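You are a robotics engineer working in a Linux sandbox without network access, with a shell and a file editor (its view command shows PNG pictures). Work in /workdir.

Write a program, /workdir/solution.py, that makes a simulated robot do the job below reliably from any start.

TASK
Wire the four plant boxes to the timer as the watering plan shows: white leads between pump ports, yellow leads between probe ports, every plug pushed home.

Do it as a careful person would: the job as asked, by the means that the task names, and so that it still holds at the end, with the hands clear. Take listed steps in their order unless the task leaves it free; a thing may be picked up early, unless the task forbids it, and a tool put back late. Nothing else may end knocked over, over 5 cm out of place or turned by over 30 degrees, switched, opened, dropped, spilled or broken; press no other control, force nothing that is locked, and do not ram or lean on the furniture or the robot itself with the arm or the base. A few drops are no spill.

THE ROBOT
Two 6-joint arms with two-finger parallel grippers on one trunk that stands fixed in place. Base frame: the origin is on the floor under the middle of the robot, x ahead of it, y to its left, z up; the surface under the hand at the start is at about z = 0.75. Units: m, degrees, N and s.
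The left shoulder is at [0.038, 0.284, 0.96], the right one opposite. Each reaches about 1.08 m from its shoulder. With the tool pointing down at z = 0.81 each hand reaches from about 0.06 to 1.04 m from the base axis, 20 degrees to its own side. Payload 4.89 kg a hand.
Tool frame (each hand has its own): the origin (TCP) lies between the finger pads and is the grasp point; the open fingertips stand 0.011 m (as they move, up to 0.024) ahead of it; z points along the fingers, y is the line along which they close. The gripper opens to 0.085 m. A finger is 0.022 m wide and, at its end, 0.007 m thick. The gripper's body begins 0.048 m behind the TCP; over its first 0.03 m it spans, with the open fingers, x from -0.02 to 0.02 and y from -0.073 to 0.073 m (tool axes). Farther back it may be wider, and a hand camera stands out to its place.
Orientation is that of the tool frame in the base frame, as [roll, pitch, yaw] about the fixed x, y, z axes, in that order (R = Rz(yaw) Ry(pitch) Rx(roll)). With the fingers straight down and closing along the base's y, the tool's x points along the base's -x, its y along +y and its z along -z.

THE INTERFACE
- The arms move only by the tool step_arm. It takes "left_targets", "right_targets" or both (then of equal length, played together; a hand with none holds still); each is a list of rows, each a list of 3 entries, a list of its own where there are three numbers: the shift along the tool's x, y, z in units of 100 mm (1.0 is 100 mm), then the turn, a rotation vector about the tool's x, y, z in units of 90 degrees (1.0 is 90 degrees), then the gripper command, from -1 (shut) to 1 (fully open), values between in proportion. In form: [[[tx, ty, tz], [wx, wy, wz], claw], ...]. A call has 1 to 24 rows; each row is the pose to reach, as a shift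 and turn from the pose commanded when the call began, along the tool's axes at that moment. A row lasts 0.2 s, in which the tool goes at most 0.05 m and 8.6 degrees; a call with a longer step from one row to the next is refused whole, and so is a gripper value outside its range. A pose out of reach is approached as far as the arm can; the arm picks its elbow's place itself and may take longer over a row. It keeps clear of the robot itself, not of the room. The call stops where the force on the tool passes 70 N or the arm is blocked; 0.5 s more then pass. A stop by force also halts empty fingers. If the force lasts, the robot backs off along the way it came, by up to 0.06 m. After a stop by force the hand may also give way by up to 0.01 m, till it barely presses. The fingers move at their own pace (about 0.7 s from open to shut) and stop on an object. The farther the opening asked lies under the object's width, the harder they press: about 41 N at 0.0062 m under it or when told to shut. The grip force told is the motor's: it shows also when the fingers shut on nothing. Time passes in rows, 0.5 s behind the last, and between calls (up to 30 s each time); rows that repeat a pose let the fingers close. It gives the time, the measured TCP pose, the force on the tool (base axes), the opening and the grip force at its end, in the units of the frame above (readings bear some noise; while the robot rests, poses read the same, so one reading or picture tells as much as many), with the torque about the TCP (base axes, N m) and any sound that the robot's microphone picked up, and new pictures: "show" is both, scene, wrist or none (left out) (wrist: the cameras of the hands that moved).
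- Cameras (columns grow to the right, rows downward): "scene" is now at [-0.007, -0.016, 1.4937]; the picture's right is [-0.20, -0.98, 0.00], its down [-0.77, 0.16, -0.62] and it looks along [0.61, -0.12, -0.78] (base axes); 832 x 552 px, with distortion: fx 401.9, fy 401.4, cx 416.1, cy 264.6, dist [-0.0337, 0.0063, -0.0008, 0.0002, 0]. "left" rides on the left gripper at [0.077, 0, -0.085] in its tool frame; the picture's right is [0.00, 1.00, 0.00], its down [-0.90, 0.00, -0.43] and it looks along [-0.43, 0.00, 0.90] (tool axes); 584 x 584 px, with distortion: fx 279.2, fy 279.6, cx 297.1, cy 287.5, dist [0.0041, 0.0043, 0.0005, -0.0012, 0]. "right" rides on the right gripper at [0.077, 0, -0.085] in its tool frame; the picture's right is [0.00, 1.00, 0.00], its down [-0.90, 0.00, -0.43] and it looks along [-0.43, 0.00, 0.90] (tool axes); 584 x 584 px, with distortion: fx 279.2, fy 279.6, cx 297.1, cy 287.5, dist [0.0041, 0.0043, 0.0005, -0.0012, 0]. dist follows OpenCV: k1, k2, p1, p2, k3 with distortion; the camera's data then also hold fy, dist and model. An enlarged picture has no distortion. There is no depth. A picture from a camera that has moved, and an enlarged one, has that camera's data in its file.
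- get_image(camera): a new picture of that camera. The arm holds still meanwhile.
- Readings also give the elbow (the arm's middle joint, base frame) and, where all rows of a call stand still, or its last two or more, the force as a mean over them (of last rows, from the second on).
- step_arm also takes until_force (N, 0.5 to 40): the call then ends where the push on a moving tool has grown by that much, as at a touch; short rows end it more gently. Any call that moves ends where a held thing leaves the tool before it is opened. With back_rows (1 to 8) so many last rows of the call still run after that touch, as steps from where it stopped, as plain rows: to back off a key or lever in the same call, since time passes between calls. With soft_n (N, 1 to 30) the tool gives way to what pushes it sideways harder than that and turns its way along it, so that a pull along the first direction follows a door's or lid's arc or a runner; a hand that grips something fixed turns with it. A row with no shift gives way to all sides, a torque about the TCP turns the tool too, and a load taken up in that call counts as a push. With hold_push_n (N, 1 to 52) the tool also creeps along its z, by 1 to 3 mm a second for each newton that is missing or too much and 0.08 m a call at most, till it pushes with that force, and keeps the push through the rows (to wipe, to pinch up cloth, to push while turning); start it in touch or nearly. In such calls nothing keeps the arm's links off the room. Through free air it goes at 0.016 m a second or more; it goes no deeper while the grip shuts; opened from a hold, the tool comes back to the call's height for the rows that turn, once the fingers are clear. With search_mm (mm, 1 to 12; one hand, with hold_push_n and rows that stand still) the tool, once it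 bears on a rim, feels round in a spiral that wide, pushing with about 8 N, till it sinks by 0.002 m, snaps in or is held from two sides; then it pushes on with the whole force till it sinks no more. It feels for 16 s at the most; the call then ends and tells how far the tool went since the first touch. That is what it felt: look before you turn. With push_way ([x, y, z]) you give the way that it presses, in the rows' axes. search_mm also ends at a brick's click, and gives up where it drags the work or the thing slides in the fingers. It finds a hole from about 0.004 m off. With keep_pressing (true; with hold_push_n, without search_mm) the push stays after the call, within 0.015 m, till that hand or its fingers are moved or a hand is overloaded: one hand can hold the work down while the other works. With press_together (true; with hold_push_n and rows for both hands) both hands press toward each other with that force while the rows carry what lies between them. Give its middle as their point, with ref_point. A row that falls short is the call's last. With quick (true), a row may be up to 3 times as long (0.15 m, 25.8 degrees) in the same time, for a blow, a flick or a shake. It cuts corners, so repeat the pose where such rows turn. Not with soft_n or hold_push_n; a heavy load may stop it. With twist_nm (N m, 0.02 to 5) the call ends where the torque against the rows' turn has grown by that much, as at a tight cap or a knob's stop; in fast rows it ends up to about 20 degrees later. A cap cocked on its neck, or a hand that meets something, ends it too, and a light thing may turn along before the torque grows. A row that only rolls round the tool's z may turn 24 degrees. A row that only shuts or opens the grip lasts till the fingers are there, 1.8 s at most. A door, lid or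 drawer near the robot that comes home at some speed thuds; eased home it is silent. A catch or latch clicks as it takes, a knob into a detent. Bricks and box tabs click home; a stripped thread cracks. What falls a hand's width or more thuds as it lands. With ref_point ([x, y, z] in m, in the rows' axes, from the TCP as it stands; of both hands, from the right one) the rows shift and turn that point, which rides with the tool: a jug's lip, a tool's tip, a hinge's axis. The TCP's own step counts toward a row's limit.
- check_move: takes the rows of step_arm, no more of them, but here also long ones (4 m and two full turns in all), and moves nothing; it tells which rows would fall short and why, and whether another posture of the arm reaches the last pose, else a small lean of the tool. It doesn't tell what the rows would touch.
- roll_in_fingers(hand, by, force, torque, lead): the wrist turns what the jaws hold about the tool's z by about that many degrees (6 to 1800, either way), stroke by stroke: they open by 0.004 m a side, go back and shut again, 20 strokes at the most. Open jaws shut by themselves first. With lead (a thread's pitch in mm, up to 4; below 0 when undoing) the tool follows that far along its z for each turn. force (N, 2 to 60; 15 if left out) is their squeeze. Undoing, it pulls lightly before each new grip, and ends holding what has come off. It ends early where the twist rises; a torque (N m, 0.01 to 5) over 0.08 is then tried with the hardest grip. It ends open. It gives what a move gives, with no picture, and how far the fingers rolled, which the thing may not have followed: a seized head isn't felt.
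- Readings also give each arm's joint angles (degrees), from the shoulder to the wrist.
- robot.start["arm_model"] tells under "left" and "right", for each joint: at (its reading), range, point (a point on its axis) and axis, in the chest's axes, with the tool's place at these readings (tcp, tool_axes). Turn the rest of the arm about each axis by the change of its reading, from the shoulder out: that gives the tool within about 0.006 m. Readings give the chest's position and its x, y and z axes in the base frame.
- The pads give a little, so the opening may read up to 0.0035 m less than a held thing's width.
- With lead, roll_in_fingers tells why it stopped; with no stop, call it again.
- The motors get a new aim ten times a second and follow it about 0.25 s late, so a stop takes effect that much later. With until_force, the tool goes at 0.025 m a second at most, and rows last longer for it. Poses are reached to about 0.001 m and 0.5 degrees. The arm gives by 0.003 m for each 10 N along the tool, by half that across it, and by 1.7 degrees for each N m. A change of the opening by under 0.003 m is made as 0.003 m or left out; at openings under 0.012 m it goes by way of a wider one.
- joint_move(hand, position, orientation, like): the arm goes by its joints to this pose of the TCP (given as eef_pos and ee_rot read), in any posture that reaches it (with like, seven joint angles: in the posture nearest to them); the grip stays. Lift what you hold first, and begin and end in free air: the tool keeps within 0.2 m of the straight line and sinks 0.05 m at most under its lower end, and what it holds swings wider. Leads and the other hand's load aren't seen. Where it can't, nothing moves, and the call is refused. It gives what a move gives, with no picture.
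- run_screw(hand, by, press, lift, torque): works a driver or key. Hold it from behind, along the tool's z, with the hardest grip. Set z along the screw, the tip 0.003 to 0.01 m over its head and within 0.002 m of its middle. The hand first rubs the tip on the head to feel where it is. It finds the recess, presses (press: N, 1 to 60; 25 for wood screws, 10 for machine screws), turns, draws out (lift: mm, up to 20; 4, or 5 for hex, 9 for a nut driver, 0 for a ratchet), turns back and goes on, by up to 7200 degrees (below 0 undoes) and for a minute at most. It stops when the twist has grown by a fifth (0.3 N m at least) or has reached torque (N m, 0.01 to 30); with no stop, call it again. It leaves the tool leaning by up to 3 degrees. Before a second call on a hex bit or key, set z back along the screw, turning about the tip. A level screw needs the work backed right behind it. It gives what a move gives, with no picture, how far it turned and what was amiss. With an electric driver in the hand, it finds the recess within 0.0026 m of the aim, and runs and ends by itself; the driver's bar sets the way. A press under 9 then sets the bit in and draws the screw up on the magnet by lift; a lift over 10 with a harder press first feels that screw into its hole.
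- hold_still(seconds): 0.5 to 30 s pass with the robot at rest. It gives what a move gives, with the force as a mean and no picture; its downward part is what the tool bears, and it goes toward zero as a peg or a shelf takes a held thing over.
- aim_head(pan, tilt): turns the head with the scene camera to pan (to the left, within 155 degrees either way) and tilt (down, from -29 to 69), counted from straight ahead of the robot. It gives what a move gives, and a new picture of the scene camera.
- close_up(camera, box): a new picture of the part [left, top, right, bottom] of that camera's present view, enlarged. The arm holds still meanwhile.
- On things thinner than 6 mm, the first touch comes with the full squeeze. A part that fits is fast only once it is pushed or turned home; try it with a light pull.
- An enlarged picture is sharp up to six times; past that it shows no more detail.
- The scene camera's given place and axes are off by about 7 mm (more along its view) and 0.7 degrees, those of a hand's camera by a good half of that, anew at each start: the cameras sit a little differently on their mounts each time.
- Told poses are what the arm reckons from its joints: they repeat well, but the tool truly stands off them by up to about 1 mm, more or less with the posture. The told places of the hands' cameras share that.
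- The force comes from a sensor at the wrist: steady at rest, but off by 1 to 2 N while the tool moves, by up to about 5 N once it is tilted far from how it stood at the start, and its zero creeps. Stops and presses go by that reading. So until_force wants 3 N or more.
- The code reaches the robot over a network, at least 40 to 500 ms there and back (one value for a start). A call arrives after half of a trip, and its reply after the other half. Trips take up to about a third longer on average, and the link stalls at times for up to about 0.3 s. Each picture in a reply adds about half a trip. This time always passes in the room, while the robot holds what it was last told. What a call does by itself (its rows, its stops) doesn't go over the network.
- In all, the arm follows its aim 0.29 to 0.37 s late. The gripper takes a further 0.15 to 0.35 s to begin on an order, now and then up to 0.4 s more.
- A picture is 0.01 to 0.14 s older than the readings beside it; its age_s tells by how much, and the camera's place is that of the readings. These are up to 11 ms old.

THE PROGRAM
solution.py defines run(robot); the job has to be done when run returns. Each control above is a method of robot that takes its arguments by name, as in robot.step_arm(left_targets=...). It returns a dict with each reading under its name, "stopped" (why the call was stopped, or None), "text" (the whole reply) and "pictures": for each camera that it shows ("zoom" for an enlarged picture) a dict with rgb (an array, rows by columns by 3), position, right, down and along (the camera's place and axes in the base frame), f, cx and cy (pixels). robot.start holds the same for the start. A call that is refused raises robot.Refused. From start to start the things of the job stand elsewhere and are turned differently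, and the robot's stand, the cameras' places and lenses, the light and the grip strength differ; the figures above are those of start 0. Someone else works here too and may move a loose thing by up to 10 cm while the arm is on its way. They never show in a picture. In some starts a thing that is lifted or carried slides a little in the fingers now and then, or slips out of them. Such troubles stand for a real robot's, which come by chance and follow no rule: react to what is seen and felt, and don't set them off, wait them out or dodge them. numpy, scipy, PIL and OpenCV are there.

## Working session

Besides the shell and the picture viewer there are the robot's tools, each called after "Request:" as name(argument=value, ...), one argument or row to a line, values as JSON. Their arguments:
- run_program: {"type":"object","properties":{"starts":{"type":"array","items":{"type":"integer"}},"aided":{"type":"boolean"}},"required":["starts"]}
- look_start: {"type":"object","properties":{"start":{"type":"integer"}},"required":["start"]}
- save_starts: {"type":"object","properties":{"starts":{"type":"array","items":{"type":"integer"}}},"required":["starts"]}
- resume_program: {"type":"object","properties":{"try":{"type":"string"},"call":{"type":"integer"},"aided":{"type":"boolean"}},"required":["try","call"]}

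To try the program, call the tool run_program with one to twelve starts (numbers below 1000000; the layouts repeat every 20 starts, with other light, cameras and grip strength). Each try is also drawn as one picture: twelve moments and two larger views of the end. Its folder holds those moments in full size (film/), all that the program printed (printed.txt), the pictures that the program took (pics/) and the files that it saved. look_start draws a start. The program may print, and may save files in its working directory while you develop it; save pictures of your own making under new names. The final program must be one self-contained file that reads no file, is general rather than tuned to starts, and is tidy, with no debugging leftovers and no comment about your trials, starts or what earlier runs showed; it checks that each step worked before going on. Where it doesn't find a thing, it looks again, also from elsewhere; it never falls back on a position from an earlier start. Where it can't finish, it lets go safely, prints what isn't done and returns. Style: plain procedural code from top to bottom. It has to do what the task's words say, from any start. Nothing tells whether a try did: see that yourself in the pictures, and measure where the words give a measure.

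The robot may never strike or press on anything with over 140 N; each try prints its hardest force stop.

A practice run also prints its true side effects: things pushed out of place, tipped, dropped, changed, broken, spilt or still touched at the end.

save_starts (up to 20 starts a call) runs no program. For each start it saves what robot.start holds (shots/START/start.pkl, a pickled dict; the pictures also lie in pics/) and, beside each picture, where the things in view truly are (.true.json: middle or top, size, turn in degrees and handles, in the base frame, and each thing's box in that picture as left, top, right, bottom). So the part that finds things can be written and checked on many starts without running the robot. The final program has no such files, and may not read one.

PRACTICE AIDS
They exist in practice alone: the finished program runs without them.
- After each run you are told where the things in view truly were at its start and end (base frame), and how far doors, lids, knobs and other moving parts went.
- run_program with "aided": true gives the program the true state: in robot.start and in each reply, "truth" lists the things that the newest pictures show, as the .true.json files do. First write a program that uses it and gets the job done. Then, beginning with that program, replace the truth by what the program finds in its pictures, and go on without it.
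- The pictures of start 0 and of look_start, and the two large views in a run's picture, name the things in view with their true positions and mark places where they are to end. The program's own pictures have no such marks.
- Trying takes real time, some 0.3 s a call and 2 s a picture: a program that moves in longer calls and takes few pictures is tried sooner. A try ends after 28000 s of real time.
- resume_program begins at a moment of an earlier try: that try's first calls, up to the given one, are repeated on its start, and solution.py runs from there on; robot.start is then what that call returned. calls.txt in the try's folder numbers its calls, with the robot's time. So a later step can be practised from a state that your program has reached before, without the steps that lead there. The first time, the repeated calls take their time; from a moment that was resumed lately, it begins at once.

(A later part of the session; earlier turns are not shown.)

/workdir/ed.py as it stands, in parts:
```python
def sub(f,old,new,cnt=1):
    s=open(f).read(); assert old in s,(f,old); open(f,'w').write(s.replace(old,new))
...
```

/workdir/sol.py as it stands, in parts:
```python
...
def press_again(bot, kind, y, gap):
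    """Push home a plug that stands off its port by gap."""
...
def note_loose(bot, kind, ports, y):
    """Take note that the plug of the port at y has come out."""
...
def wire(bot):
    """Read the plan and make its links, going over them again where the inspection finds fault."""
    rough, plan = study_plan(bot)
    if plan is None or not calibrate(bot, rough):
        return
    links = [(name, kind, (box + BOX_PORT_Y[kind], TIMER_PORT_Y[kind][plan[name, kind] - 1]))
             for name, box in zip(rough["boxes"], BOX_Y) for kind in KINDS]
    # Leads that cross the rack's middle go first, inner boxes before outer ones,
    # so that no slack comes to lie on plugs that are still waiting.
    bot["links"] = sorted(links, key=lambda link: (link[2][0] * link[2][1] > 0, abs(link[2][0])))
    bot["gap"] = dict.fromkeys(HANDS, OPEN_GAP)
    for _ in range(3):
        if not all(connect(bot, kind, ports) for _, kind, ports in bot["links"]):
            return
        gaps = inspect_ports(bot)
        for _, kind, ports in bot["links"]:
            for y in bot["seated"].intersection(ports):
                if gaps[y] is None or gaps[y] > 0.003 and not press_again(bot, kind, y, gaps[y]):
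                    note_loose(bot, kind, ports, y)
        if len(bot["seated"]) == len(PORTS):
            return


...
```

```bash
cd /workdir && cat src/80_handle.py
```

```text
# ---------------------------------------------------------------- handling a plug
# While a hand holds a plug, offset is the middle of the plug's body in the tool's frame.

def pose_holding(point, angles, offset):
    """The pose that brings what lies at offset in the tool's frame to that point."""
    return np.r_[point - tool_axes(*angles) @ offset, angles]


def grasp_pose(bot, hand, plug):
    return pose_holding(plug[:3], (wrist_yaw(bot, hand, plug, plug[3]), np.clip(plug[4], -25, 25), 0.0), IN_FINGERS)


def near_rack(bot, point, yaw):
    """Whether the gripper, down at the desk over that point, would touch the rack or its plugs."""
    rack = bot["rack"]["left"]
    x, y, _ = to_rack(rack, point)
    sideways = abs(np.sin(np.radians(yaw - rack["yaw"])))
    if any(abs(y - port) < 0.026 for port in bot["seated"]) and x > -0.05 - 0.01 * sideways:
        return True
    return abs(y) < 0.31 and x > -0.022 - 0.035 * sideways


def locate_plug(bot, hand, kind, plug):
    """Measure a plug from both sides and from close by. Gives it and the side views, or None if it's gone."""
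    over = raised(grasp_pose(bot, hand, plug), CLEAR_Z)
    across = heading(plug[3] + 90) * np.copysign(1, (bot["aim"][hand] - over)[:3] @ heading(plug[3] + 90))
    views = []
    for way in (across, -across):
        aside = next((d for d in (0.08, 0.06, 0.04) if stretch(bot, hand, over[:3] + d * way) < REACH), 0.0)
        if not travel(bot, hand, [shifted(over, aside * way)]):
            return None
        views.append(view_of(bot, hand, plug, 0.12, 0.0004))
    known = np.array([other[:2] for lead in bot["leads"][kind] for other in lead["plugs"]])
    close = [found for found, _ in find_plugs(views[0], kind) if abs(wrap(found[3] - plug[3])) < 30
             and np.linalg.norm(found[:2] - plug[:2]) < min(0.025, *np.linalg.norm(found[:2] - known, axis=1) + 0.001)]
    if not close:
        return None
    plug, match = plug_in_space(views, kind, close[0])
    pose = grasp_pose(bot, hand, plug)
    if match < 0.3 or not move(bot, {hand: [raised(pose, CARRY_Z)]}):
        return None
    creep(bot, hand, [shifted(pose, 0.035 * UP)])
    plug, match = plug_in_space(views + [view_of(bot, hand, plug, 0.08, 0.0003)], kind, plug)
    return (plug, views) if match > 0.3 else None


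def take_plug(bot, hand, plug, views):
    """Grip the plug under the hand, first rolling it clear of what lies beside it. Gives its offset or None."""
    pose = grasp_pose(bot, hand, plug)
    _, left, forward = tool_axes(*pose[3:]).T
    roll = min(np.arange(-0.012, 0.0121, 0.002), key=lambda shift: 2000 * abs(shift)
               + clutter_beside(views, pose[:3] + IN_FINGERS[2] * forward, plug[3], shift, 2 * PLUG_RADIUS))
    beside = shifted(pose, np.clip(roll, -0.002, 0.002) * left)
    creep(bot, hand, [shifted(beside, -0.018 * forward), beside], 5)
    if abs(roll) > 0.003:
        pose = shifted(pose, roll * left)
        height = max((pose - measured(bot, hand))[:3] @ forward, 0.006)
        creep(bot, hand, [shifted(beside, -height * forward)] + [shifted(pose, -height * forward)] * 2 + [pose])
    for _ in range(2):
        here = measured(bot, hand)
        overlap = FINGERTIP - (plug[:3] - here[:3]) @ forward
        if overlap < 0.0005:
            return None
        if abs(set_grip(bot, hand, 0.0) - 2 * PLUG_RADIUS) < 0.0013:
            here = measured(bot, hand)
            return tool_axes(*here[3:]).T @ (plug[:3] - here[:3]) * [1, 0, 1]
        set_grip(bot, hand, OPEN_GAP)
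        if overlap < 0.0025:
            return None
        move(bot, {hand: [shifted(here, (0.0015 - overlap) * forward)]})
    return None


def holds_plug(bot, hand):
    return abs(finger_gap(bot, hand) - 2 * PLUG_RADIUS) < 0.002


def carry_to_port(bot, hand, offset, y):
    """Bring the held plug over the other cords and in front of the port at y, keeping its cord off the rack."""
    rack, start = bot["rack"][hand], bot["aim"][hand]
    x_from, y_from, _ = to_rack(rack, start[:3])
    end = raised(pose_holding(from_rack(rack, (-0.105, y, 0.0)), (rack["yaw"], 0, 0), offset), CARRY_Z)
    bow = np.r_[from_rack(rack, (min(x_from, -0.15) / 2 - 0.075, 0.3 * y_from + 0.7 * y, 0.0)),
                0.4 * start[3] + 0.6 * end[3], 0, 0]
    return creep(bot, hand, [raised(start, CARRY_Z), raised(bow, CARRY_Z), end]) and holds_plug(bot, hand)


def hold_rack(bot, hand, beside):
    """Press the rack down on the desk, a hand's width beside that point. True if the hand bears on it."""
    rack = bot["rack"][hand]
    y = to_rack(rack, beside)[1]
    place = min((place for place in HOLD_Y if (place - y) * SIDE[hand] > 0.133), key=lambda place: abs(place - y))
    angles = (rack["yaw"] - 30 * SIDE[hand], 20, 0)
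    pose = pose_holding(from_rack(rack, (0.017, place, TOP_OVER_PORT)), angles, np.array([0.011, 0, FINGERTIP]))
    if not move(bot, {hand: [raised(pose, CLEAR_Z)]}) or creep(bot, hand, [shifted(pose, -0.008 * UP)], 4):
        return False
    return move(bot, {hand: [bot["aim"][hand]] * 4}, hold_push_n=30, keep_pressing=True,
                push_way=(-UP @ tool_axes(*angles)).tolist())


def press(bot, hand, kind, offset, force, **options):
    """Press the held plug toward the rack; gives how far it stays short of home."""
    tip = (offset - [PLUG_FRONT + PIN_LENGTH[kind], 0, 0]).tolist()
    move(bot, {hand: [bot["aim"][hand]] * 5}, hold_push_n=force, push_way=[-1, 0, 0], ref_point=tip, **options)
    here = measured(bot, hand)
    return -PLUG_FRONT - to_rack(bot["rack"][hand], here[:3] + tool_axes(*here[3:]) @ offset)[0]


def grip_neck(bot, hand, offset):
    """Grip a plug whose pin is in a port anew, behind its shoulder, where it can't slide. Gives its offset."""
    for back in (0.023, 0.007):
        set_grip(bot, hand, 2 * PLUG_RADIUS + 0.004)
        move(bot, {hand: [shifted(bot["aim"][hand], -back * heading(bot["rack"][hand]["yaw"]))]})
        offset = offset - [back, 0, 0]
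        if set_grip(bot, hand, 0.0) < 2 * PLUG_RADIUS - 0.002:
            break
    return offset


def press_held(bot, hand, kind, offset):
    """Press harder and harder till the plug snaps, while the other hand holds the rack; then ease off."""
    other = OTHER[hand]
    for force in (25, 32, 39, 46, 52) if hold_rack(bot, other, measured(bot, hand)[:3]) else (22,):
        if force > 25 and holds_plug(bot, hand):
            press(bot, hand, kind, offset, 2)
            offset = grip_neck(bot, hand, offset)
        if press(bot, hand, kind, offset, force) < -0.012 or "snap" in bot["sounds"]:
            break
    short = press(bot, hand, kind, offset, 2)
    move(bot, {other: [raised(bot["aim"][other], CLEAR_Z + 0.01)]})
    return short


def push_home(bot, hand, kind, offset, y):
    """Feel the held plug into the port at y and press till it snaps. True if it is home."""
    rack = bot["rack"][hand]
    inward = heading(rack["yaw"])
    home = pose_holding(seated_plug(rack, y)[:3], (rack["yaw"], 0, 0), offset)
    ready = shifted(home, -(PIN_LENGTH[kind] + 0.005) * inward)
    bot["sounds"], bot["doubt"] = "", True
    if creep(bot, hand, [shifted(ready, 0.044 * UP - 0.004 * inward), ready], 2 * TUG) and holds_plug(bot, hand):
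        # The rack stands loose and gives way most easily at its ends, so a harder push needs the other hand.
        short = press(bot, hand, kind, offset, 25 - 48 * abs(y), search_mm=5)
        if "snap" not in bot["sounds"] and short < PIN_LENGTH[kind] - 0.004 and holds_plug(bot, hand):
            short = press_held(bot, hand, kind, offset)
        if "snap" in bot["sounds"]:
            bot["doubt"] = abs(short) > 0.005
            return True
    creep(bot, hand, [shifted(measured(bot, hand), -(PIN_LENGTH[kind] + 0.015) * inward)], 2 * TUG)
    return False


def let_go(bot, hand):
    for _ in range(2):
        if set_grip(bot, hand, OPEN_GAP) > OPEN_GAP - 0.004:
            break


def set_down(bot, hand, pose):
    """Carry what the hand holds toward that pose, as far as its cord allows, and lower it till it touches."""
    creep(bot, hand, [raised(bot["aim"][hand], CARRY_Z), raised(pose, CARRY_Z)])
    creep(bot, hand, [shifted(bot["aim"][hand], (pose[2] - 0.007 - bot["aim"][hand][2]) * UP)], 4)


def lay_down(bot, hand, offset, spot, tether):
    """Lay the held plug on that spot with its cord toward tether; gives the plug as laid."""
    away = spot - tether
    yaw = wrist_yaw(bot, hand, spot, np.clip(np.degrees(np.arctan2(away[1], away[0])), -100, 100))
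    set_down(bot, hand, pose_holding(spot, (yaw, 0, 0), offset))
    return np.r_[spot, yaw, 0.0]


def take_by_cord(bot, hand, kind, plug):
    """Grip the cord close behind a plug that can't be gripped where it lies. Gives the plug's offset or None."""
    view = unveiled(overview(bot, to_rack(bot["rack"][hand], plug[:3])[1], -0.12), kind)
    course = follow_cord(view, kind, plug, [], 0.13)[0]
    best_cost, best = np.inf, None
    for k in range(2, len(course) - 8):
        way = course[k - 1] - course[k + 1]
        yaw = wrist_yaw(bot, hand, course[k], np.degrees(np.arctan2(way[1], way[0])))
        cost = clutter_beside([view], course[k], yaw, 0.0, 0.005) + 6 * k
        if cost < best_cost and likeness_at(view, kind, course[k - 1:k + 2]).min() > 0.4 \
                and not near_rack(bot, course[k], yaw) and stretch(bot, hand, course[k]) < REACH:
            best_cost, best = cost, (course[k], (yaw, 0, 0))
    if best is None:
        return None
    pose = pose_holding(*best, FINGERTIP * UP)
    travel(bot, hand, [raised(pose, CLEAR_Z)])
    creep(bot, hand, [shifted(pose, -0.008 * UP)], 4)
    move(bot, {hand: [shifted(bot["aim"][hand], -0.0015 * UP)]})
    if 0.001 < set_grip(bot, hand, 0.0) < 0.007:
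        return np.array([-np.linalg.norm(best[0] - plug[:3]), 0.0, FINGERTIP])
    return None


def grip_at_port(bot, y, gap):
    """Shut a hand on the plug that stands off the port at y by gap; gives that hand."""
    hand = "left" if y > 0 else "right"
    rack = bot["rack"][hand]
    pose = shifted(grasp_pose(bot, hand, seated_plug(rack, y)), -gap * heading(rack["yaw"]))
    if stretch(bot, hand, pose) > REACH:
        hand = OTHER[hand]
    travel(bot, hand, [raised(pose, CLEAR_Z)])
    creep(bot, hand, [pose], 5)
    set_grip(bot, hand, 0.0)
    bot["sounds"] = ""
    return hand


def press_again(bot, kind, y, gap):
    """Push home a plug that stands off its port by gap."""
    hand = grip_at_port(bot, y, gap)
    if holds_plug(bot, hand):
        press_held(bot, hand, kind, IN_FINGERS)
    let_go(bot, hand)
    withdraw(bot, hand, park_pose(bot, hand))


def lay_out_afresh(bot, y):
    """Unplug the lead at y, lift it clear and lay it along the desk. Gives its plugs as laid, or None."""
    hand = grip_at_port(bot, y, 0.0)
    rack, other, side = bot["rack"][hand], OTHER[hand], SIDE[hand]
    if holds_plug(bot, hand) and hold_rack(bot, other, bot["aim"][hand][:3]):
        move(bot, {hand: [shifted(bot["aim"][hand], -0.003 * k * heading(rack["yaw"])) for k in range(1, 11)]})
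    move(bot, {other: [raised(bot["aim"][other], CLEAR_Z), park_pose(bot, other)]})
    plugs = None
    if "pop" in bot["sounds"]:
        creep(bot, hand, [raised(bot["aim"][hand], CARRY_Z), rack_pose(rack, (-0.14, y, CORD_LENGTH + 0.07)),
                          rack_pose(rack, (OPEN_X, 0.05 * side, CORD_LENGTH + 0.04), 90 * side)])
        set_down(bot, hand, rack_pose(rack, (OPEN_X, 0.3 * side, LYING_Z + IN_FINGERS[2]), 90 * side))
        plugs = [np.r_[from_rack(rack, (OPEN_X, place * side, LYING_Z)), 90 * side, 0] for place in (0.3, -0.05)]
    let_go(bot, hand)
    withdraw(bot, hand, park_pose(bot, hand))
    bot["doubt"] = True
    return plugs
```

```bash
cd /workdir && cat src/60_motion.py src/70_survey.py
```

```text
# ---------------------------------------------------------------- moving
# A pose is (x, y, z, yaw, pitch, roll), with the angles as tool_axes takes them.

def arm_base(bot, hand):
    start = bot["robot"].start
    return np.array(start["chest position"]) + start["arm_model"][hand]["point"][0]


def stretch(bot, hand, point):
    return np.linalg.norm((point[:3] - arm_base(bot, hand))[:2])


def arm_heading(bot, hand, point):
    dx, dy = (point[:3] - arm_base(bot, hand))[:2]
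    return np.degrees(np.arctan2(dy, dx) + SIDE[hand] * np.arcsin(WRIST_OFFSET / np.hypot(dx, dy)))


def wrist_yaw(bot, hand, point, yaw):
    """The yaw, give or take full turns, that the wrist can take up at that point."""
    middle = arm_heading(bot, hand, point)
    return middle + np.clip(wrap(yaw - middle), -WRIST_TURN, WRIST_TURN)


def measured(bot, hand):
    position = np.array(bot["reply"][hand + "_eef_pos"], float)
    axes = turn("xyz", bot["reply"][hand + "_ee_rot"]) @ np.diag([-1.0, 1.0, -1.0])
    yaw, roll, pitch = Rotation.from_matrix(axes).as_euler("ZXY", degrees=True)
    middle = arm_heading(bot, hand, position)
    return np.r_[position, middle + wrap(yaw - middle), -pitch, roll]


def split_path(start, waypoints):
    """Poses through the waypoints, no farther apart than one row may go."""
    poses = []
    for end in waypoints:
        angle = abs(end[3] - start[3]) + np.linalg.norm(end[4:] - start[4:])
        count = max(1, int(np.ceil(max(np.linalg.norm(end[:3] - start[:3]) / 0.045, angle / 8.4))))
        poses += [start + (end - start) * k / count for k in range(1, count + 1)]
        start = end
    return poses


def as_row(start, pose, gap):
    axes = tool_axes(*start[3:])
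    shift = axes.T @ (pose[:3] - start[:3]) / 0.1
    twist = Rotation.from_matrix(axes.T @ tool_axes(*pose[3:])).as_rotvec(degrees=True) / 90
    return [shift.tolist(), twist.tolist(), 2 * gap / FULL_GAP - 1]


def move(bot, paths, **options):
    """Lead each named hand through its waypoints. True if nothing stopped the way."""
    poses = {hand: split_path(bot["aim"][hand], path) for hand, path in paths.items()}
    count = max(len(path) for path in poses.values())
    for first in range(0, count, 24):
        part = {hand: [path[min(k, len(path) - 1)] for k in range(first, min(first + 24, count))]
                for hand, path in poses.items()}
        rows = {hand + "_targets": [as_row(bot["aim"][hand], pose, bot["gap"][hand]) for pose in path]
                for hand, path in part.items()}
        reply = bot["reply"] = bot["robot"].step_arm(**rows, **options)
        bot["sounds"] += " " + str(reply.get("heard", ""))
        for hand, path in part.items():
            error = measured(bot, hand) - path[-1]
            if reply["stopped"] or "hold_push_n" in options:
                trust = 1.0
            elif "until_force" in options:
                trust = 0.0
            else:
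                trust = 0.5 if np.linalg.norm(error[:3]) < 0.002 else 1.0
            bot["aim"][hand] = path[-1] + trust * error
        if reply["stopped"]:
            return False
    return True


def creep(bot, hand, waypoints, force=TUG):
    """Go slowly, and stop where the hand meets something or a cord tugs at it. True if it got there."""
    return move(bot, {hand: waypoints}, until_force=force)


def rack_pose(rack, point, yaw=0.0, pitch=0.0):
    return np.r_[from_rack(rack, point), rack["yaw"] + yaw, pitch, 0.0]


def park_pose(bot, hand):
    middle = bot["rack"][hand]["origin"][1] if bot["rack"] else 0.0
    return np.array([0.45, middle + 0.5 * SIDE[hand], DESK_Z + 0.25, 0.0, 0.0, 0.0])


def shifted(pose, shift):
    return np.r_[pose[:3] + shift, pose[3:]]


def raised(pose, height):
    return shifted(pose, max(height - pose[2], 0.0) * UP)


def park(bot):
    return move(bot, {hand: [raised(bot["aim"][hand], CLEAR_Z), park_pose(bot, hand)] for hand in HANDS})


def travel(bot, hand, waypoints):
    """Take an empty hand over the rack's height to its waypoints while the other one makes room."""
    paths = {hand: [raised(bot["aim"][hand], CLEAR_Z)] + waypoints}
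    other = OTHER[hand]
    if np.linalg.norm((bot["aim"][other] - park_pose(bot, other))[:3]) > 0.02:
        paths[other] = [raised(bot["aim"][other], CLEAR_Z), park_pose(bot, other)]
    if move(bot, paths):
        return True
    move(bot, {other: [raised(bot["aim"][other], CLEAR_Z), park_pose(bot, other)]})
    return move(bot, {hand: [raised(bot["aim"][hand], CLEAR_Z)] + waypoints})


def set_grip(bot, hand, gap):
    """Open or shut the fingers where the hand stands; gives the opening that they came to."""
    bot["gap"][hand] = gap
    move(bot, {hand: [bot["aim"][hand]]})
    return finger_gap(bot, hand)


def withdraw(bot, hand, target):
    """Take an empty hand from among the cords to target, shedding a cord that has caught on a finger."""
    above = raised(bot["aim"][hand], CLEAR_Z)
    for lean in (35, 45, 45):
        if creep(bot, hand, [above, target]):
            return True
        slack = raised(np.r_[0.7 * bot["aim"][hand][:3] + 0.3 * above[:3], above[3], 0, 0], CLEAR_Z + 0.02)
        creep(bot, hand, [slack], 2 * TUG)
        set_grip(bot, hand, FULL_GAP)
        for roll in (lean, -lean, 0):
            creep(bot, hand, [np.r_[bot["aim"][hand][:5], roll]], 2 * TUG)
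        set_grip(bot, hand, OPEN_GAP)
    return False


def finger_gap(bot, hand):
    return bot["reply"][hand + "_finger_gap"]


def close_up(bot, camera, box):
    reply = bot["robot"].close_up(camera=camera, box=[int(edge) for edge in box])
    return reply["pictures"]["zoom"]


def picture_of(bot, hand, point, size):
    """A close-up of what lies within that size round a point, from where the hand stands."""
    pose, first = measured(bot, hand), bot["robot"].start
    in_tool = tool_axes(*pose[3:]).T @ (point - pose[:3])
    as_at_start = first[hand + "_eef_pos"] + turn("xyz", first[hand + "_ee_rot"]) @ in_tool
    camera = remount(first["pictures"][hand], bot["mount"][hand])
    half = np.clip(0.55 * size * camera["f"] / ((as_at_start - camera["position"]) @ camera["along"]), 50, 280)
    middle = np.clip(project(camera, as_at_start), half, np.array(camera["rgb"].shape[1::-1]) - half)
    return remount(close_up(bot, hand, np.r_[middle - half, middle + half]), bot["mount"][hand])


def view_of(bot, hand, plug, size, cell):
    return top_view([picture_of(bot, hand, plug[:3], size)], plug[:3], plug[3], size, size, cell)

# ---------------------------------------------------------------- looking round

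def study_plan(bot):
    """The rack's rough pose and the plan, from the head camera; (None, None) if it can't see them."""
    robot = bot["robot"]
    park(bot)
    for aim in (None, (0, 45), (12, 38), (-12, 38), (0, 55)):
        reply = robot.aim_head(pan=aim[0], tilt=aim[1]) if aim else robot.get_image(camera="scene")
        picture = reply["pictures"]["scene"]
        rack = find_rack(picture)
        if rack is None:
            continue
        corners = [(x, y, z) for x, z in ((0.10, -0.02), (0.26, 0.22)) for y in (-0.25, 0.25)]
        pixels = np.clip(project(picture, from_rack(rack, corners)), 0, picture["rgb"].shape[1::-1])
        plan = read_plan(close_up(bot, "scene", np.r_[pixels.min(axis=0), pixels.max(axis=0)]), rack)
        if plan:
            return rack, plan
    return None, None


def calibrate(bot, rough):
    """View the ports from several sides to get, for each hand, the rack's pose and its camera's mount."""
    views = (((-0.10, 0.17, 0.09), 0, 30, (130, 130, 460, 460)),
             ((-0.06, 0.16, 0.06), 55, 25, (130, 150, 460, 480)),
             ((-0.06, 0.20, 0.05), 0, 45, (130, 130, 460, 460)),
             ((-0.06, 0.16, 0.06), -55, 25, (130, 150, 460, 480)),
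             ((-0.05, 0.15, 0.05), 0, 0, (170, 260, 420, 510)))
    for sidestep in (0.0, 0.03, -0.02):
        bot["rack"] = dict.fromkeys(HANDS + ("scene",), rough)
        bot["mount"] = dict.fromkeys(HANDS, np.zeros(6))
        sightings, miss = {hand: [] for hand in HANDS}, dict.fromkeys(HANDS, np.inf)
        for (x, y, z), yaw, pitch, box in views:
            move(bot, {hand: [rack_pose(bot["rack"][hand], (x, (y + sidestep) * SIDE[hand], z), yaw, pitch)]
                       for hand in HANDS})
            for hand in HANDS:
                picture = close_up(bot, hand, box)
                ports = match_ports(remount(picture, bot["mount"][hand]), bot["rack"][hand],
                                    0.16 * SIDE[hand], 0.02 if sightings[hand] else 0.05)
                if ports:
                    sightings[hand].append((picture, *ports))
                    bot["rack"][hand], bot["mount"][hand], miss[hand] = fit_rack(sightings[hand], rough)
        if all(len(sightings[hand]) >= 4 and miss[hand] < 0.0005 for hand in HANDS):
            return True
    return False


def shift_rack(bot, old, new):
    """Carry each camera's idea of the rack's pose along with a move from old to new."""
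    bot["rack"] = {camera: dict(rack, origin=from_rack(new, to_rack(old, rack["origin"])),
                                yaw=rack["yaw"] + new["yaw"] - old["yaw"])
                   for camera, rack in bot["rack"].items()}


def sight_port(bot, kind, y):
    """Where a free port is seen in the rack's frame, or None."""
    hand = "left" if y > 0 else "right"
    rack = bot["rack"][hand]
    travel(bot, hand, [rack_pose(rack, (-0.02, y, 0.085), 0, 25)])
    picture = picture_of(bot, hand, from_rack(rack, (0, y, 0)), 0.08)
    holes = [np.array([0, *place]) for name, *place in dark_discs(picture, rack, (y - 0.024, y + 0.024), (-0.03, 0.03))
             if name == kind]
    if not holes:
        return None
    eye = to_rack(rack, picture["position"])
    sight = min(holes, key=lambda hole: np.linalg.norm(hole - [0, y, 0])) - eye
    return eye - sight * eye[2] / sight[2]


def follow_rack(bot):
    """Look where the rack stands now: with the head, then at its outermost free ports. False if it isn't seen."""
    park(bot)
    old, new = bot["rack"]["scene"], find_rack(bot["robot"].get_image(camera="scene")["pictures"]["scene"])
    if new and (np.linalg.norm(new["origin"] - old["origin"]) > 0.018 or abs(new["yaw"] - old["yaw"]) > 4.5):
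        shift_rack(bot, old, new)
    free = sorted((y, kind) for kind, y in PORTS if y not in bot["seated"])
    seen = [(y, sight_port(bot, kind, y)) for y, kind in sorted({free[0], free[-1]})]
    seen = [(y, point) for y, point in seen if point is not None]
    if any(np.linalg.norm(point - [0, y, 0]) > 0.002 for y, point in seen):
        span = seen[-1][1] - seen[0][1]
        yaw = np.degrees(np.arctan2(-span[0], span[1])) if span[1] > 0.1 else 0.0
        origin = np.mean([point - y * heading(yaw + 90) for y, point in seen], axis=0)
        old = bot["rack"]["left"]
        shift_rack(bot, old, {"origin": from_rack(old, origin), "yaw": old["yaw"] + yaw})
    bot["doubt"] = False
    return bool(new or seen)


def overview(bot, y, x=-0.15):
    """A top view of the desk in front of the rack, from above that place in the rack's frame."""
    hand = min(HANDS, key=lambda h: stretch(bot, h, from_rack(bot["rack"][h], (x, y, 0))))
    rack = bot["rack"][hand]
    travel(bot, hand, [rack_pose(rack, (x, y, 0.2), 0, 7)])
    pictures = [remount(close_up(bot, hand, box), bot["mount"][hand])
                for box in ((0, 0, 312, 312), (272, 0, 584, 312))]
    return top_view(pictures, from_rack(rack, (-0.17, y, LYING_Z)), rack["yaw"], 0.33, 0.62, 0.001)


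def seated_plug(rack, y):
    return np.r_[from_rack(rack, (-PLUG_FRONT, y, 0.0)), rack["yaw"], 0.0]


def inspect_ports(bot):
    """For each port that was filled, how far its plug stands off it; None where the plug is gone."""
    gaps = {}
    for hand, middle in (("left", 0.205), ("left", 0.06), ("right", -0.06), ("right", -0.205)):
        rack = bot["rack"][hand]
        travel(bot, hand, [rack_pose(rack, (-0.015, middle + 0.07 * SIDE[hand], 0.11), 90 * SIDE[hand])])
        view = view_of(bot, hand, seated_plug(rack, middle), 0.15, 0.0004)
        for kind, y in PORTS:
            if y in bot["seated"] and abs(y - middle) < 0.06:
                offs = np.arange(-0.006, PIN_LENGTH[kind], 0.0005)
                plugs = seated_plug(rack, y) - np.outer(offs, np.r_[heading(rack["yaw"]), 0, 0])
                match = outline_match(view, kind, plugs, 0.0015)
                gaps[y] = offs[match.argmax()] if match.max() > 0.2 else None
    return gaps


def loose_plugs(bot, view, kind):
    """The plugs of a view that aren't in a port."""
    seated = [project(view, seated_plug(bot["rack"]["left"], y)[:3]) for y in bot["seated"]]
    return [(plug, quality) for plug, quality in find_plugs(view, kind)
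            if all(np.linalg.norm(project(view, plug[:3]) - pixel) * view["cell"] > 0.018 for pixel in seated)]


def sight_plugs(bot, kind, count, places):
    """Look from place after place till that many loose plugs are clearly seen; the views are kept."""
    plugs, bot["views"] = [], []
    for place in places:
        bot["views"].append(overview(bot, *place))
        for view in (bot["views"][-1], unveiled(bot["views"][-1], kind)):
            plugs = best_apart(plugs + loose_plugs(bot, view, kind))
            if sum(quality > 0.5 for _, quality in plugs) >= count:
                return plugs
    return plugs


def cord_costs(views, kind, plugs):
    """For each two plugs, how unlikely it looks that one cord joins them."""
    costs = np.full((len(plugs), len(plugs)), NO_CORD)
    for view in views if len(plugs) > 2 else []:
        for k, plug in enumerate(plugs):
            if costs[k].min() > 0.3 * NO_CORD:
                endings = follow_cord(view, kind, plug, plugs, CORD_LENGTH + 0.04)[1]
                costs[k] = costs[:, k] = np.minimum(costs[k], endings)
    return costs


def first_survey(bot, kind):
    """Find the unused leads of one kind, starting over their tray."""
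    side = 1 if kind == "pump" else -1
    count = sum(name == kind and y not in bot["seated"] for name, y in PORTS)
    found = sight_plugs(bot, kind, count, [(y * side,) for y in (0.2, 0.4, 0.0, -0.2, -0.4)])
    plugs = [plug for plug, _ in found[:min(count, len(found)) // 2 * 2]]
    apart = np.array([[np.linalg.norm(a[:3] - b[:3]) for a in plugs] for b in plugs])
    pairs = cheapest_pairing(cord_costs(bot["views"], kind, plugs) + 20 * apart, list(range(len(plugs))))[0]
    bot["leads"][kind] = [{"plugs": [plugs[a], plugs[b]], "seen": [True, True], "port": None} for a, b in pairs]


def survey(bot, kind):
    """Bring the leads of one kind up to date: where their loose plugs lie and which belong together."""
    leads = bot["leads"][kind]
    owners = [k for k, lead in enumerate(leads) for _ in lead["plugs"]]
    plugs = [plug for lead in leads for plug in lead["plugs"]]
    side = np.sign(np.mean([to_rack(bot["rack"]["left"], plug[:3])[1] for plug in plugs]))
    places = [(0.2 * side,), (0.0, -0.12), (0.36 * side, -0.12), (-0.2 * side,)]
    found = sight_plugs(bot, kind, len(plugs), places)
    costs = np.zeros((len(plugs), len(found)))
    for k, plug in enumerate(plugs):
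        weight = 0.3 if leads[owners[k]].get("handled") else 1.0
        costs[k] = [weight * np.log1p(np.linalg.norm(plug[:2] - other[:2]) / 0.01) - 8 * min(quality, 0.65)
                    for other, quality in found]
    seen, matches = linear_sum_assignment(costs)
    for old, new in zip(seen, matches):
        plugs[old] = found[new][0]

    owners += [k for k, lead in enumerate(leads) if lead["port"] is not None]
    costs = np.full((len(owners), len(owners)), NO_CORD)
    costs[:len(plugs), :len(plugs)] = cord_costs(bot["views"], kind, plugs)
    costs[len(plugs):, len(plugs):] = np.inf
    costs += 0.25 * NO_CORD * np.not_equal.outer(owners, owners)
    bot["leads"][kind] = [{"plugs": [plugs[k] for k in pair if k < len(plugs)],
                           "seen": [k in seen for k in pair if k < len(plugs)],
                           "port": leads[owners[pair[1]]]["port"] if pair[1] >= len(plugs) else None}
                          for pair in cheapest_pairing(costs, list(range(len(owners))))[0]]


def free_spot(bot, view, hands, tether):
    """A bare place that the hands reach, as far from tether as leaves the cord a little slack."""
    taken = (np.maximum(view["pump"], view["probe"]) > 0.6) | (view["rim"] > 0) | ~view["seen"]
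    taken = cv2.morphologyEx(taken.astype(np.uint8), cv2.MORPH_OPEN, np.ones((2, 2)))
    room = cv2.distanceTransform(np.pad(1 - taken, 1), cv2.DIST_L2, 5)[1:-1, 1:-1] * view["cell"]

    def distance(point):
        return np.linalg.norm(view["grid"][..., :2] - point[:2], axis=2)

    x, y, _ = np.moveaxis(to_rack(bot["rack"]["left"], view["grid"]), -1, 0)
    excess = [abs(x - OPEN_X) - 0.035, abs(distance(tether) - 0.31) - 0.03]
    excess += [distance(arm_base(bot, hand)) - REACH + 0.04 for hand in hands]
    merit = np.minimum(room, 0.045) - 0.03 * distance(view["position"]) - 0.7 * np.maximum(excess, 0).sum(axis=0)
    return view["grid"][np.unravel_index(merit.argmax(), merit.shape)]
```

```bash
cd /workdir && cat ed.py && python3 - <<'E'
from ed import *
sub(J, """                if gaps[y] is None or gaps[y] > 0.003 and not press_again(bot, kind, y, gaps[y]):
                    note_loose(bot, kind, ports, y)
""", """                if gaps[y] is None:
                    note_loose(bot, kind, ports, y)
                elif gaps[y] > 0.003:
                    press_again(bot, kind, y, gaps[y])
""")
sub(S, """                gaps[y] = offs[match.argmax()] if match.max() > 0.2 else None
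""", """                # A plug in a shadow shows that it is there, but not exactly where.
                gaps[y] = offs[match.argmax()] if match.max() > 0.35 else 0.0 if match.max() > 0.13 else None
""")
E
grep -n '"view"\|draw_out\|"missed"\|slip_in' src/*.py dev.py; cat dev.py; cat build.sh
```

```text
def sub(f,old,new,cnt=1):
    s=open(f).read(); assert old in s,(f,old); open(f,'w').write(s.replace(old,new))
def between(f,a,b,new):
    s=open(f).read(); i=s.index(a); j=s.index(b,i) if b else len(s); open(f,'w').write(s[:i]+new+s[j:])
L,M,S,H,J='src/40_leads.py','src/60_motion.py','src/70_survey.py','src/80_handle.py','src/90_job.py'
dev.py:19:        print(f"{bot['reply']['time']:.0f} c{_B.get('c',0)}  {name}",_fmt(a) if name in('sight_port','shift_rack','press_again','draw_out') else a[0] if a and isinstance(a[0],str) else '','->',_fmt(r) if name!='study_plan' else _fmt(r[0])+str(r[1] and list(r[1].values())))
dev.py:27:for _n in ['study_plan','calibrate','first_survey','survey','locate_plug','take_plug','carry_to_port','slip_in_fingers','hold_rack','lay_out_afresh','press','sight_port','shift_rack','push_home','lay_down','take_by_cord','grip_neck','withdraw','follow_rack','inspect_ports','press_again']:


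# ======== DEV
import time as _t, pickle as _pk
np.set_printoptions(precision=4,suppress=True,linewidth=200)
_B={'n':0}
def _fmt(v):
    if isinstance(v,dict): return '{..}' if ('robot' in v or 'grid' in v) else '{'+','.join(f'{k}:{_fmt(x)}' for k,x in v.items())+'}'
    if isinstance(v,(list,tuple)): return '('+', '.join(_fmt(x) for x in v)+')'
    if isinstance(v,np.ndarray): return '['+' '.join('%.4f'%x if abs(x)<1.2 else '%.1f'%x for x in v.ravel())+']'
    if isinstance(v,(float,np.floating)): return '%.4f'%v
    return str(v)
def _wrap(name,pre=False):
    f=globals()[name]
    def g(bot,*a,**k):
        _B['bot']=bot
        if pre: print(f"{bot['reply']['time']:.0f} c{_B.get('c',0)} >{name}",_fmt(a))
        r=f(bot,*a,**k)
        print(f"{bot['reply']['time']:.0f} c{_B.get('c',0)}  {name}",_fmt(a) if name in('sight_port','shift_rack','press_again','draw_out') else a[0] if a and isinstance(a[0],str) else '','->',_fmt(r) if name!='study_plan' else _fmt(r[0])+str(r[1] and list(r[1].values())))
        if name=='calibrate': print(_fmt(bot['rack']),_fmt(bot['mount']))
        if name in('survey','first_survey'):
            print('     leads',[(l['port'] and round(l['port'],3),[(*(to_rack(bot['rack']['left'],p[:3])[:2]*1000).round().astype(int).tolist(),int(p[3])) for p in l['plugs']]) for l in bot['leads'][a[0]]])
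        if name in('plug_in','calibrate'):
            _pk.dump({k:v for k,v in bot.items() if k in('rack','mount','leads','seated','gap','aim')},open(f"state_{_B.get('c',0):03d}.pkl",'wb'))
        return r
    globals()[name]=g
for _n in ['study_plan','calibrate','first_survey','survey','locate_plug','take_plug','carry_to_port','slip_in_fingers','hold_rack','lay_out_afresh','press','sight_port','shift_rack','push_home','lay_down','take_by_cord','grip_neck','withdraw','follow_rack','inspect_ports','press_again']:
    if _n in globals(): _wrap(_n)
_wrap('plug_in',True)
_move=move
def move(bot,paths,**o):
    ok=_move(bot,paths,**o); r=bot['reply']
    if not ok or o or r.get('heard'):
        h=list(paths)[0]
        print(f"      mv {r['time']} {h}",{k:v for k,v in o.items() if k in('until_force','hold_push_n','search_mm')},_fmt(measured(bot,h)),r[h+'_ft_force'],r[h+'_finger_gap'],r[h+'_gripper_force'],r.get(f'the {h} tool went since the first touch',''),'HEARD '+str(r['heard']) if r.get('heard') else '',(r['stopped'] or '').split('): ')[-1].replace('the force on the tool changed by as much as was asked','touch').split(';')[0][:90])
    return ok
def _draw(view,found,tag):
    im=(np.clip(np.dstack([view['pump']*.8,view['pump']*.8+view['probe']*.8,view['pump']*.8+view['probe']*.8+view['rim']*.4]),0,1)*255).astype(np.uint8)
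    P=lambda X:project(view,X).round().astype(np.int32)
    for pl,q in found:
        ax=plug_axis(pl);n=np.cross(ax,[0,0,1]);c=pl[:3]
        cv2.polylines(im,[P(np.array([c+a*ax+b*n for a,b in [(-.013,.006),(.013,.006),(.023,0),(.013,-.006),(-.013,-.006)]]))],True,(0,0,255),1)
        cv2.putText(im,'%d'%(q*100),tuple(int(v) for v in P(c+0.03*ax)+[-8,4]),0,0.4,(0,255,0),1)
    cv2.imwrite(f"d{_B.get('c',0):03d}_{tag}.jpg",im)
_fp=find_plugs
def find_plugs(view,kind):
    r=_fp(view,kind); _draw(view,r,'ov' if view['cell']>0.0009 else 'ab'); print('     q',[round(float(q),2) for _,q in r]); return r
_vo=view_of
def view_of(bot,hand,plug,size,cell):
    v=_vo(bot,hand,plug,size,cell)
    tr=[t for t in _B.get('truth') or [] if 'plug' in t['name'] and np.linalg.norm(np.array(t['centre'])-plug[:3])<0.015]
    if tr and cell<0.00035: print('     TRUE',tr[0]['centre'],tr[0]['yaw'],tr[0]['tilt'],'vs',_fmt(plug))
    _B.setdefault('log',[]).append(dict(z=_B['z'],c=_B['c'],hand=hand,plug=plug,size=size,cell=cell,mount=bot['mount'][hand],true=tr,pose=measured(bot,hand)))
    _pk.dump(_B['log'],open('views.pkl','wb'))
    return v
class _R:
    def __init__(s,r): s.r=r; s.start=r.start; s.Refused=r.Refused
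    def __getattr__(s,n):
        def f(**k):
            _B['c']=_B.get('c',0)+1
            if n=='close_up': _B['z']=_B.get('z',-1)+1
            x=getattr(s.r,n)(**k)
            if x.get('truth'): _B['truth']=x['truth']
            if x.get('time',0)>_B.get('limit',2200): raise TimeoutError
            return x
        return f
_run=run
def run(robot):
    t=_t.time()
    try: _run(_R(robot))
    except TimeoutError: print('LIMIT')
    b=_B['bot']
    if b['rack']:
        sc=robot.get_image(camera='scene')['pictures']['scene']; px=project(sc,from_rack(b['rack']['scene'],[(x,y,-0.03) for x in(-0.3,0.1) for y in(-0.42,0.42)]))
        px=np.clip(px,0,[831,551]); z=robot.close_up(camera='scene',box=[int(v) for v in np.r_[px.min(0),px.max(0)]])['pictures']['zoom']; cv2.imwrite('final.png',z['rgb'][:,:,::-1])
        print('rack now',_fmt(find_rack(sc)))
    print('real',_t.time()-t); print(' '*3000)
#!/bin/bash
cd /workdir; cat src/[0-9]*.py > sol.py; cat sol.py $@ > solution.py
```

```bash
cd /workdir && cat src/40_leads.py; cat summ.py | head -60
```

```text
# ---------------------------------------------------------------- seeing the leads
# A plug is (x, y, z, yaw, tilt): the middle of its body and the way its pin points.

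def lead_likeness(rgb, cell):
    """How much each cell of a top view looks like white lead, yellow lead or a tray's rim."""
    hue, saturation, _ = cv2.split(cv2.cvtColor(cv2.GaussianBlur(rgb.astype(np.float32), (0, 0), 0.8),
                                                cv2.COLOR_RGB2HSV))
    red, green, blue = cv2.split(rgb.astype(np.float32))
    window = np.ones((int(0.03 / cell) | 1,) * 2, np.uint8)
    ground = cv2.morphologyEx(np.where(rgb.any(axis=2), green, 255), cv2.MORPH_OPEN, window)
    white = np.maximum(green - ground, 0) * np.clip((0.38 - saturation) / 0.12, 0, 1)
    lemon = (green - (red + blue) / 2) * (hue < 70)
    yellow_hue = np.median(hue[lemon >= np.percentile(lemon, 99)])
    if not 40 < yellow_hue < 58:
        yellow_hue = 48
    yellow_hue = min(yellow_hue, 50)
    is_yellow = np.clip((hue - yellow_hue + 9) / 4, 0, 1) * (hue < 70)
    yellow = np.maximum(green - blue, 0) * is_yellow * np.clip((saturation - 0.15) / 0.15, 0, 1)
    maps = {"rim": ((hue > 20) & (hue < yellow_hue - 8) & (saturation > 0.38) & (red > 70)).astype(np.float32)}
    for kind, strength in (("pump", white), ("probe", yellow)):
        strong = strength[strength >= 0.6 * np.percentile(strength, 99.7)]
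        maps[kind] = np.minimum(strength / max(np.median(strong), 55.0), 1.1).astype(np.float32)
    return maps


def top_view(pictures, centre, yaw, length, width, cell):
    """Pictures taken from one place, redrawn as one that looks straight down on a level patch."""
    position, down, right = pictures[0]["position"], -heading(yaw), -heading(yaw + 90)
    rows, columns = np.arange(-length / 2, length / 2, cell), np.arange(-width / 2, width / 2, cell)
    grid = plane_grid(centre, down, rows, right, columns)
    view = {"position": position, "right": right, "down": down, "along": -UP, "grid": grid, "cell": cell,
            "f": (position[2] - centre[2]) / cell,
            "cx": (position - grid[0, 0]) @ right / cell, "cy": (position - grid[0, 0]) @ down / cell}
    inset = np.zeros(grid.shape[:2], np.float32)
    for picture in pictures:
        rgb = resample(picture, grid)
        depth = cv2.distanceTransform(rgb.any(axis=2).astype(np.uint8), cv2.DIST_L2, 3)
        for name, likeness in lead_likeness(rgb, cell).items():
            view[name] = np.where(depth > inset, likeness, view.get(name, np.float32(0)))
        inset = np.maximum(inset, depth)
    view["seen"] = inset > 0
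    return view


def unveiled(view, kind):
    """The view with leads of that kind filled in where a cord of the other kind lies across them."""
    def disc(width):
        return cv2.getStructuringElement(cv2.MORPH_ELLIPSE, (int(width / view["cell"]) | 1,) * 2)

    veil = cv2.dilate(view[KINDS[1 - KINDS.index(kind)]], disc(0.003)) > 0.5
    bridged = cv2.morphologyEx(view[kind], cv2.MORPH_CLOSE, disc(0.013))
    return dict(view, **{kind: np.where(veil, bridged, view[kind])})


def likeness_at(view, name, points):
    pixels = project(view, points)
    return ndimage.map_coordinates(view[name], [pixels[..., 1], pixels[..., 0]], order=1)


def plug_axis(plugs):
    yaw, tilt = np.radians(plugs[..., 3]), np.radians(plugs[..., 4])
    return np.stack([np.cos(yaw) * np.cos(tilt), np.sin(yaw) * np.cos(tilt), np.sin(tilt)], axis=-1)


def on_plugs(view, kind, plugs, marks):
    """Likeness at marks on each plug, given along it, across it and round its rim as the view sees it."""
    axis, sight = plug_axis(plugs), plugs[:, :3] - view["position"]
    across = np.cross(axis, sight)
    across /= np.linalg.norm(across, axis=1, keepdims=True)
    bulge = np.cross(axis, across) * np.where((axis * sight).sum(axis=1) < 0, -1.0, 1.0)[:, None]
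    return likeness_at(view, kind, plugs[:, None, :3] + marks @ np.stack([axis, across, bulge], axis=1))


def plug_outline():
    """Marks on a plug's outline (sides, neck, front, shoulders) and the way outward at each."""
    marks = []
    for side in (-1, 1):
        marks += [(along, 6 * side, 0, 0, side, 0) for along in (-10, -6, -2, 2, 6, 10)]
        marks += [(along, (5.7 + 0.12 * along) * side, 0, 0, side, 0) for along in (-18, -20, -22)]
        for end, offsets in ((1, (3.4, 3.9, 4.4, 4.9)), (-1, (4.8, 5.1, 5.4))):
            for offset in offsets:
                rise = np.sqrt(36 - offset ** 2) * end
                marks.append((12.3 * end, offset * side, rise, end, offset * side / 12, rise / 12))
    marks = np.array(marks, float)
    return marks[:, :3] / 1000, marks[:, 3:]


def outline_match(view, kind, plugs, margin):
    """Mean contrast across the outline of each plug."""
    marks, outward = plug_outline()
    inside = on_plugs(view, kind, plugs, marks - margin * outward)
    outside = on_plugs(view, kind, plugs, marks + margin * outward)
    return np.clip(inside - outside, -0.2, 1.0).mean(axis=1)


def fill_match(view, kind, plugs):
    """How well the least lead-like parts of each plug's body, neck and cord end are covered."""
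    marks = [(along, across, 0) for along in (-10, -3, 3, 10) for across in (-3.7, 0, 3.7)]
    marks += [(along, across, 0) for along in (-15, -19) for across in (-1.8, 1.8)]
    marks += [(along, 0, 0) for along in (-22, -25, -28, -31)]
    return np.sort(on_plugs(view, kind, plugs, np.array(marks) / 1000), axis=1)[:, :4].mean(axis=1)


def fit_plug(views, kind, plug, steps, margins):
    """The plug moved by multiples of the steps till its outline fits the views best, and that fit."""
    moves = (np.indices((3,) * len(steps)).reshape(len(steps), -1).T - 1) @ np.array(steps)
    for margin in margins:
        for scale in (margin / 0.001, margin / 0.003):
            for _ in range(8):
                tries = plug + scale * moves
                match = np.mean([outline_match(view, kind, tries, margin) for view in views], axis=0)
                if match.max() <= match[len(moves) // 2]:
                    break
                plug = tries[match.argmax()]
    return plug, match.max()


def plug_in_space(views, kind, plug):
    """A plug's place, yaw and tilt from views taken on either side of it."""
    views = [dict(view, **{kind: cv2.GaussianBlur(np.minimum(view[kind] / 0.7, 1), (0, 0), 0.0005 / view["cell"])})
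             for view in views]
    sight = plug[:3] - views[0]["position"]
    guesses = plug + np.outer(np.arange(-0.008, 0.04, 0.001), np.r_[sight / sight[2], 0, 0])
    plug = guesses[sum(outline_match(view, kind, guesses, 0.0015) for view in views).argmax()]
    for margins in ([0.0015, 0.0007], [0.0007, 0.0002]):
        seen = np.array([fit_plug([view], kind, plug, LEVEL_STEPS, margins)[0] for view in views])
        sights = seen[:, :3] - [view["position"] for view in views]
        sights /= np.linalg.norm(sights, axis=1, keepdims=True)
        flatten = np.eye(3) - sights[:, :, None] * sights[:, None, :]
        middle = np.linalg.solve(flatten.sum(axis=0), np.einsum("kij,kj->i", flatten, seen[:, :3]))
        axis = np.linalg.svd(np.cross(sights, plug_axis(seen)))[2][-1]
        axis *= np.sign(axis @ plug_axis(plug))
        plug = np.r_[middle, np.degrees([np.arctan2(axis[1], axis[0]), np.arcsin(axis[2])])]
    return plug, min(outline_match(view, kind, plug[None], 0.0015)[0] for view in views)


def clutter_beside(views, point, yaw, shift, own_width):
    """The area (mm2) of cord and rim that open fingers, shifted that far to the left of point, would meet."""
    across = np.arange(-0.018, 0.0181, 0.001) + shift
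    grid = plane_grid(point, heading(yaw), np.arange(-0.012, 0.0121, 0.001),
                      heading(yaw + 90), across[abs(across) > own_width / 2 + 0.002])
    return np.mean([(np.max([likeness_at(view, name, grid) for name in KINDS + ("rim",)], axis=0) > 0.55).sum()
                    for view in views])


def plug_gap(a, b):
    """The least distance between the centre lines of two plugs' bodies, seen from above."""
    along = np.linspace(-0.016, 0.012, 8)[:, None]
    offsets = (a[:3] + along * plug_axis(a))[:, None] - (b[:3] + along * plug_axis(b))
    return np.linalg.norm(offsets[..., :2], axis=2).min()


def best_apart(found):
    """The (plug, quality) items, best first, without those that overlap a better one."""
    kept = []
    for plug, quality in sorted(found, key=lambda item: -item[1]):
        if all(plug_gap(plug, other) > 0.008 for other, _ in kept):
            kept.append((plug, quality))
    return kept


def find_plugs(view, kind):
    """The plugs that lie in a top view as (plug, quality), best first."""
    thickness = cv2.distanceTransform((view[kind] > 0.4).astype(np.uint8), cv2.DIST_L2, 5) * view["cell"]
    stride = int(round(0.002 / view["cell"]))
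    centres = view["grid"][::stride, ::stride][thickness[::stride, ::stride] > 0.004]
    yaws = np.arange(-180.0, 180.0, 6.0)
    plugs = np.c_[np.repeat(centres, len(yaws), axis=0), np.tile(yaws, len(centres)),
                  np.zeros(len(centres) * len(yaws))]
    for mark in ((-0.02, 0, 0), (0.009, 0.003, 0), (0.009, -0.003, 0), (-0.027, 0, 0)):
        plugs = plugs[on_plugs(view, kind, plugs, np.array([mark]))[:, 0] > 0.3]
    quality = outline_match(view, kind, plugs, 0.002) * np.minimum(fill_match(view, kind, plugs) / 0.6, 1)
    found = []
    while len(found) < 16 and quality.max(initial=0) > 0.25:
        rough = plugs[quality.argmax()]
        quality[(np.linalg.norm(plugs[:, :2] - rough[:2], axis=1) < 0.012)
                & (abs(wrap(plugs[:, 3] - rough[3])) < 45)] = 0
        plug, match = fit_plug([view], kind, rough, LEVEL_STEPS, [0.0015])
        found.append((plug, match * min(fill_match(view, kind, plug[None])[0] / 0.6, 1)))
    return best_apart([(plug, quality) for plug, quality in found if quality > 0.25])


def follow_cord(view, kind, plug, others, length):
    """Trace a plug's cord. Gives its likeliest course, and for each other plug the cost of ending there."""
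    step, bends = 0.005, np.radians([-30, -20, -12, -5, 0, 5, 12, 20, 30])
    paths = (plug[:3] + PLUG_TAIL * plug_axis(plug))[None, None]
    angles, costs = np.radians([plug[3] + 180.0]), np.zeros(1)
    endings = np.full(len(others), np.inf)
    for count in range(1, int(length / step) + 1):
        parents = np.repeat(np.arange(len(angles)), len(bends))
        bend = np.tile(bends, len(angles))
        angles = angles[parents] + bend
        ahead = np.c_[np.cos(angles), np.sin(angles), 0 * angles]
        points = paths[parents, -1] + step * ahead
        points[:, 2] = np.maximum(points[:, 2] - 0.0015, view["grid"][0, 0, 2] - 0.004)
        beside = np.cross(ahead, UP)[:, None] * np.array([-0.0032, -0.001, 0.001, 0.0032])[:, None]
        cover = np.minimum(likeness_at(view, kind, points[:, None] + beside), 0.8)
        costs = (costs[parents] + 4 * (0.8 - cover[:, 1:3].mean(axis=1)) ** 2
                 + 0.25 * cover[:, ::3].mean(axis=1) + 1.5 * bend ** 2)
        misfit = ((count * step - CORD_LENGTH) / 0.02) ** 2
        for k, other in enumerate(others if misfit < 12 else []):
            miss = np.linalg.norm((points - other[:3] - PLUG_TAIL * plug_axis(other))[:, :2], axis=1)
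            arrives = (miss < 0.005) & (ahead @ plug_axis(other) > 0.85)
            endings[k] = min(endings[k], costs[arrives].min(initial=np.inf) + misfit)
        order = np.argsort(costs)
        places = np.c_[points[order, :2] / 0.002, angles[order] / 0.25].round() @ [1e7, 1e3, 1]
        keep = order[np.sort(np.unique(places, return_index=True)[1])[:150]]
        paths = np.concatenate([paths[parents[keep]], points[keep, None]], axis=1)
        angles, costs = angles[keep], costs[keep]
    return paths[0], endings


def cheapest_pairing(costs, left):
    """The split of the indices in left into pairs that has the least cost, and that cost."""
    if len(left) < 2:
        return [], 0.0
    options = []
    for mate in left[1:]:
        pairs, cost = cheapest_pairing(costs, [k for k in left[1:] if k != mate])
        options.append(([(left[0], mate)] + pairs, cost + costs[left[0], mate]))
    return min(options, key=lambda option: option[1])

import sys,re,glob
for R in sys.argv[1:]:
    L=open(R+'/printed.txt').read().split('\n'); print('==',R)
    cur=None; out=[]
    for l in L:
        m=re.match(r'(\d+) c(\d+) >plug_in \((\w+), .*port:([-\w.]+).*, (\d), ([-\d.]+)\)',l)
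        if m: cur=f"c{m[2]} {m[3][:2]} {float(m[6])*1000:.0f}{'a' if m[4]=='None' else 'b'}:"; continue
        m=re.match(r'(\d+) c(\d+)  (\w+) (.*?) ?-> (.*)',l)
        if 'HEARD' in l and 'HEARD snap' not in l: cur=(cur or '')+' !'+l.split('HEARD ')[1][:12]
        if l.startswith('      mv') and 'until_force' not in l and 'search_mm' not in l and re.search(r'[a-z]{3} [a-z]{3}',l[40:].replace('HEARD snap','')): cur=(cur or '')+' STOP('+l.split(']')[-1][12:70]+')'
        if l.startswith('      mv') and re.search(r"until_force': (6|12)",l) and 'touch' in l: cur=(cur or '')+(' tug' if float(l.split('[')[1].split()[2])>0.8 else '')
        if not m:
            if re.match('Not|All|Stopped|LIMIT|Trace|rack now',l): out.append('\n'+l[:150])
            continue
        n,r=m[3],m[5]
        if n=='locate_plug': cur+=' '+m[4][0].upper()+(' NOLOC' if r=='None' else '')
        elif n=='take_plug': cur+=' NOTAKE' if r=='None' else ' %.1f'%(float(r[1:-1].split()[2])*1000)
        elif n=='carry_to_port' and r!='True': cur+=' LOST'
        elif n=='slip_in_fingers':
            if abs(float(r))>0.0021: cur+=' slip(%.1f)'%(float(r)*1000)
        elif n=='hold_rack': cur=(cur or '')+(' hold' if r=='True' else ' NOHOLD')
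        elif n=='push_home' and r!='True': cur+=' NOPUSH'
        elif n=='lay_down': cur+=' lay'
        elif n=='take_by_cord': cur+=' CORD'+('-none' if r=='None' else '')
        elif n=='grip_neck': cur=(cur or '')+' NECK'
        elif n=='withdraw' and r!='True': cur=(cur or '')+' HOOKED'
        elif n=='follow_rack': out.append('follow'+(cur or '')); cur=None
        elif n=='shift_rack': cur=(cur or '')+' SHIFT'
        elif n=='plug_in': out.append(cur+(' ok' if r=='True' else ' X')); cur=None
        elif n=='inspect_ports': out.append('\ninspect '+' '.join('None' if 'None' in v else '%.1f'%(float(v.split(':')[1])*1000) for v in r[1:-1].split(',') if v))
        elif n=='lay_out_afresh': out.append(f'c{m[2]} AFRESH'+(cur or '')+r[:4]); cur=None
        elif n=='press_again': out.append('AGAIN '+m[4]+r)
    print(' | '.join(out))
```

```bash
cd /workdir && ./build.sh dev.py && python3 -c "import solution" && cp -r src src_015 && python3 -m pyflakes sol.py 2>&1 | head; ls runs | tail -3
```

```text
python3.13: No module named pyflakes
014_start5
014_start6
014_start8
```

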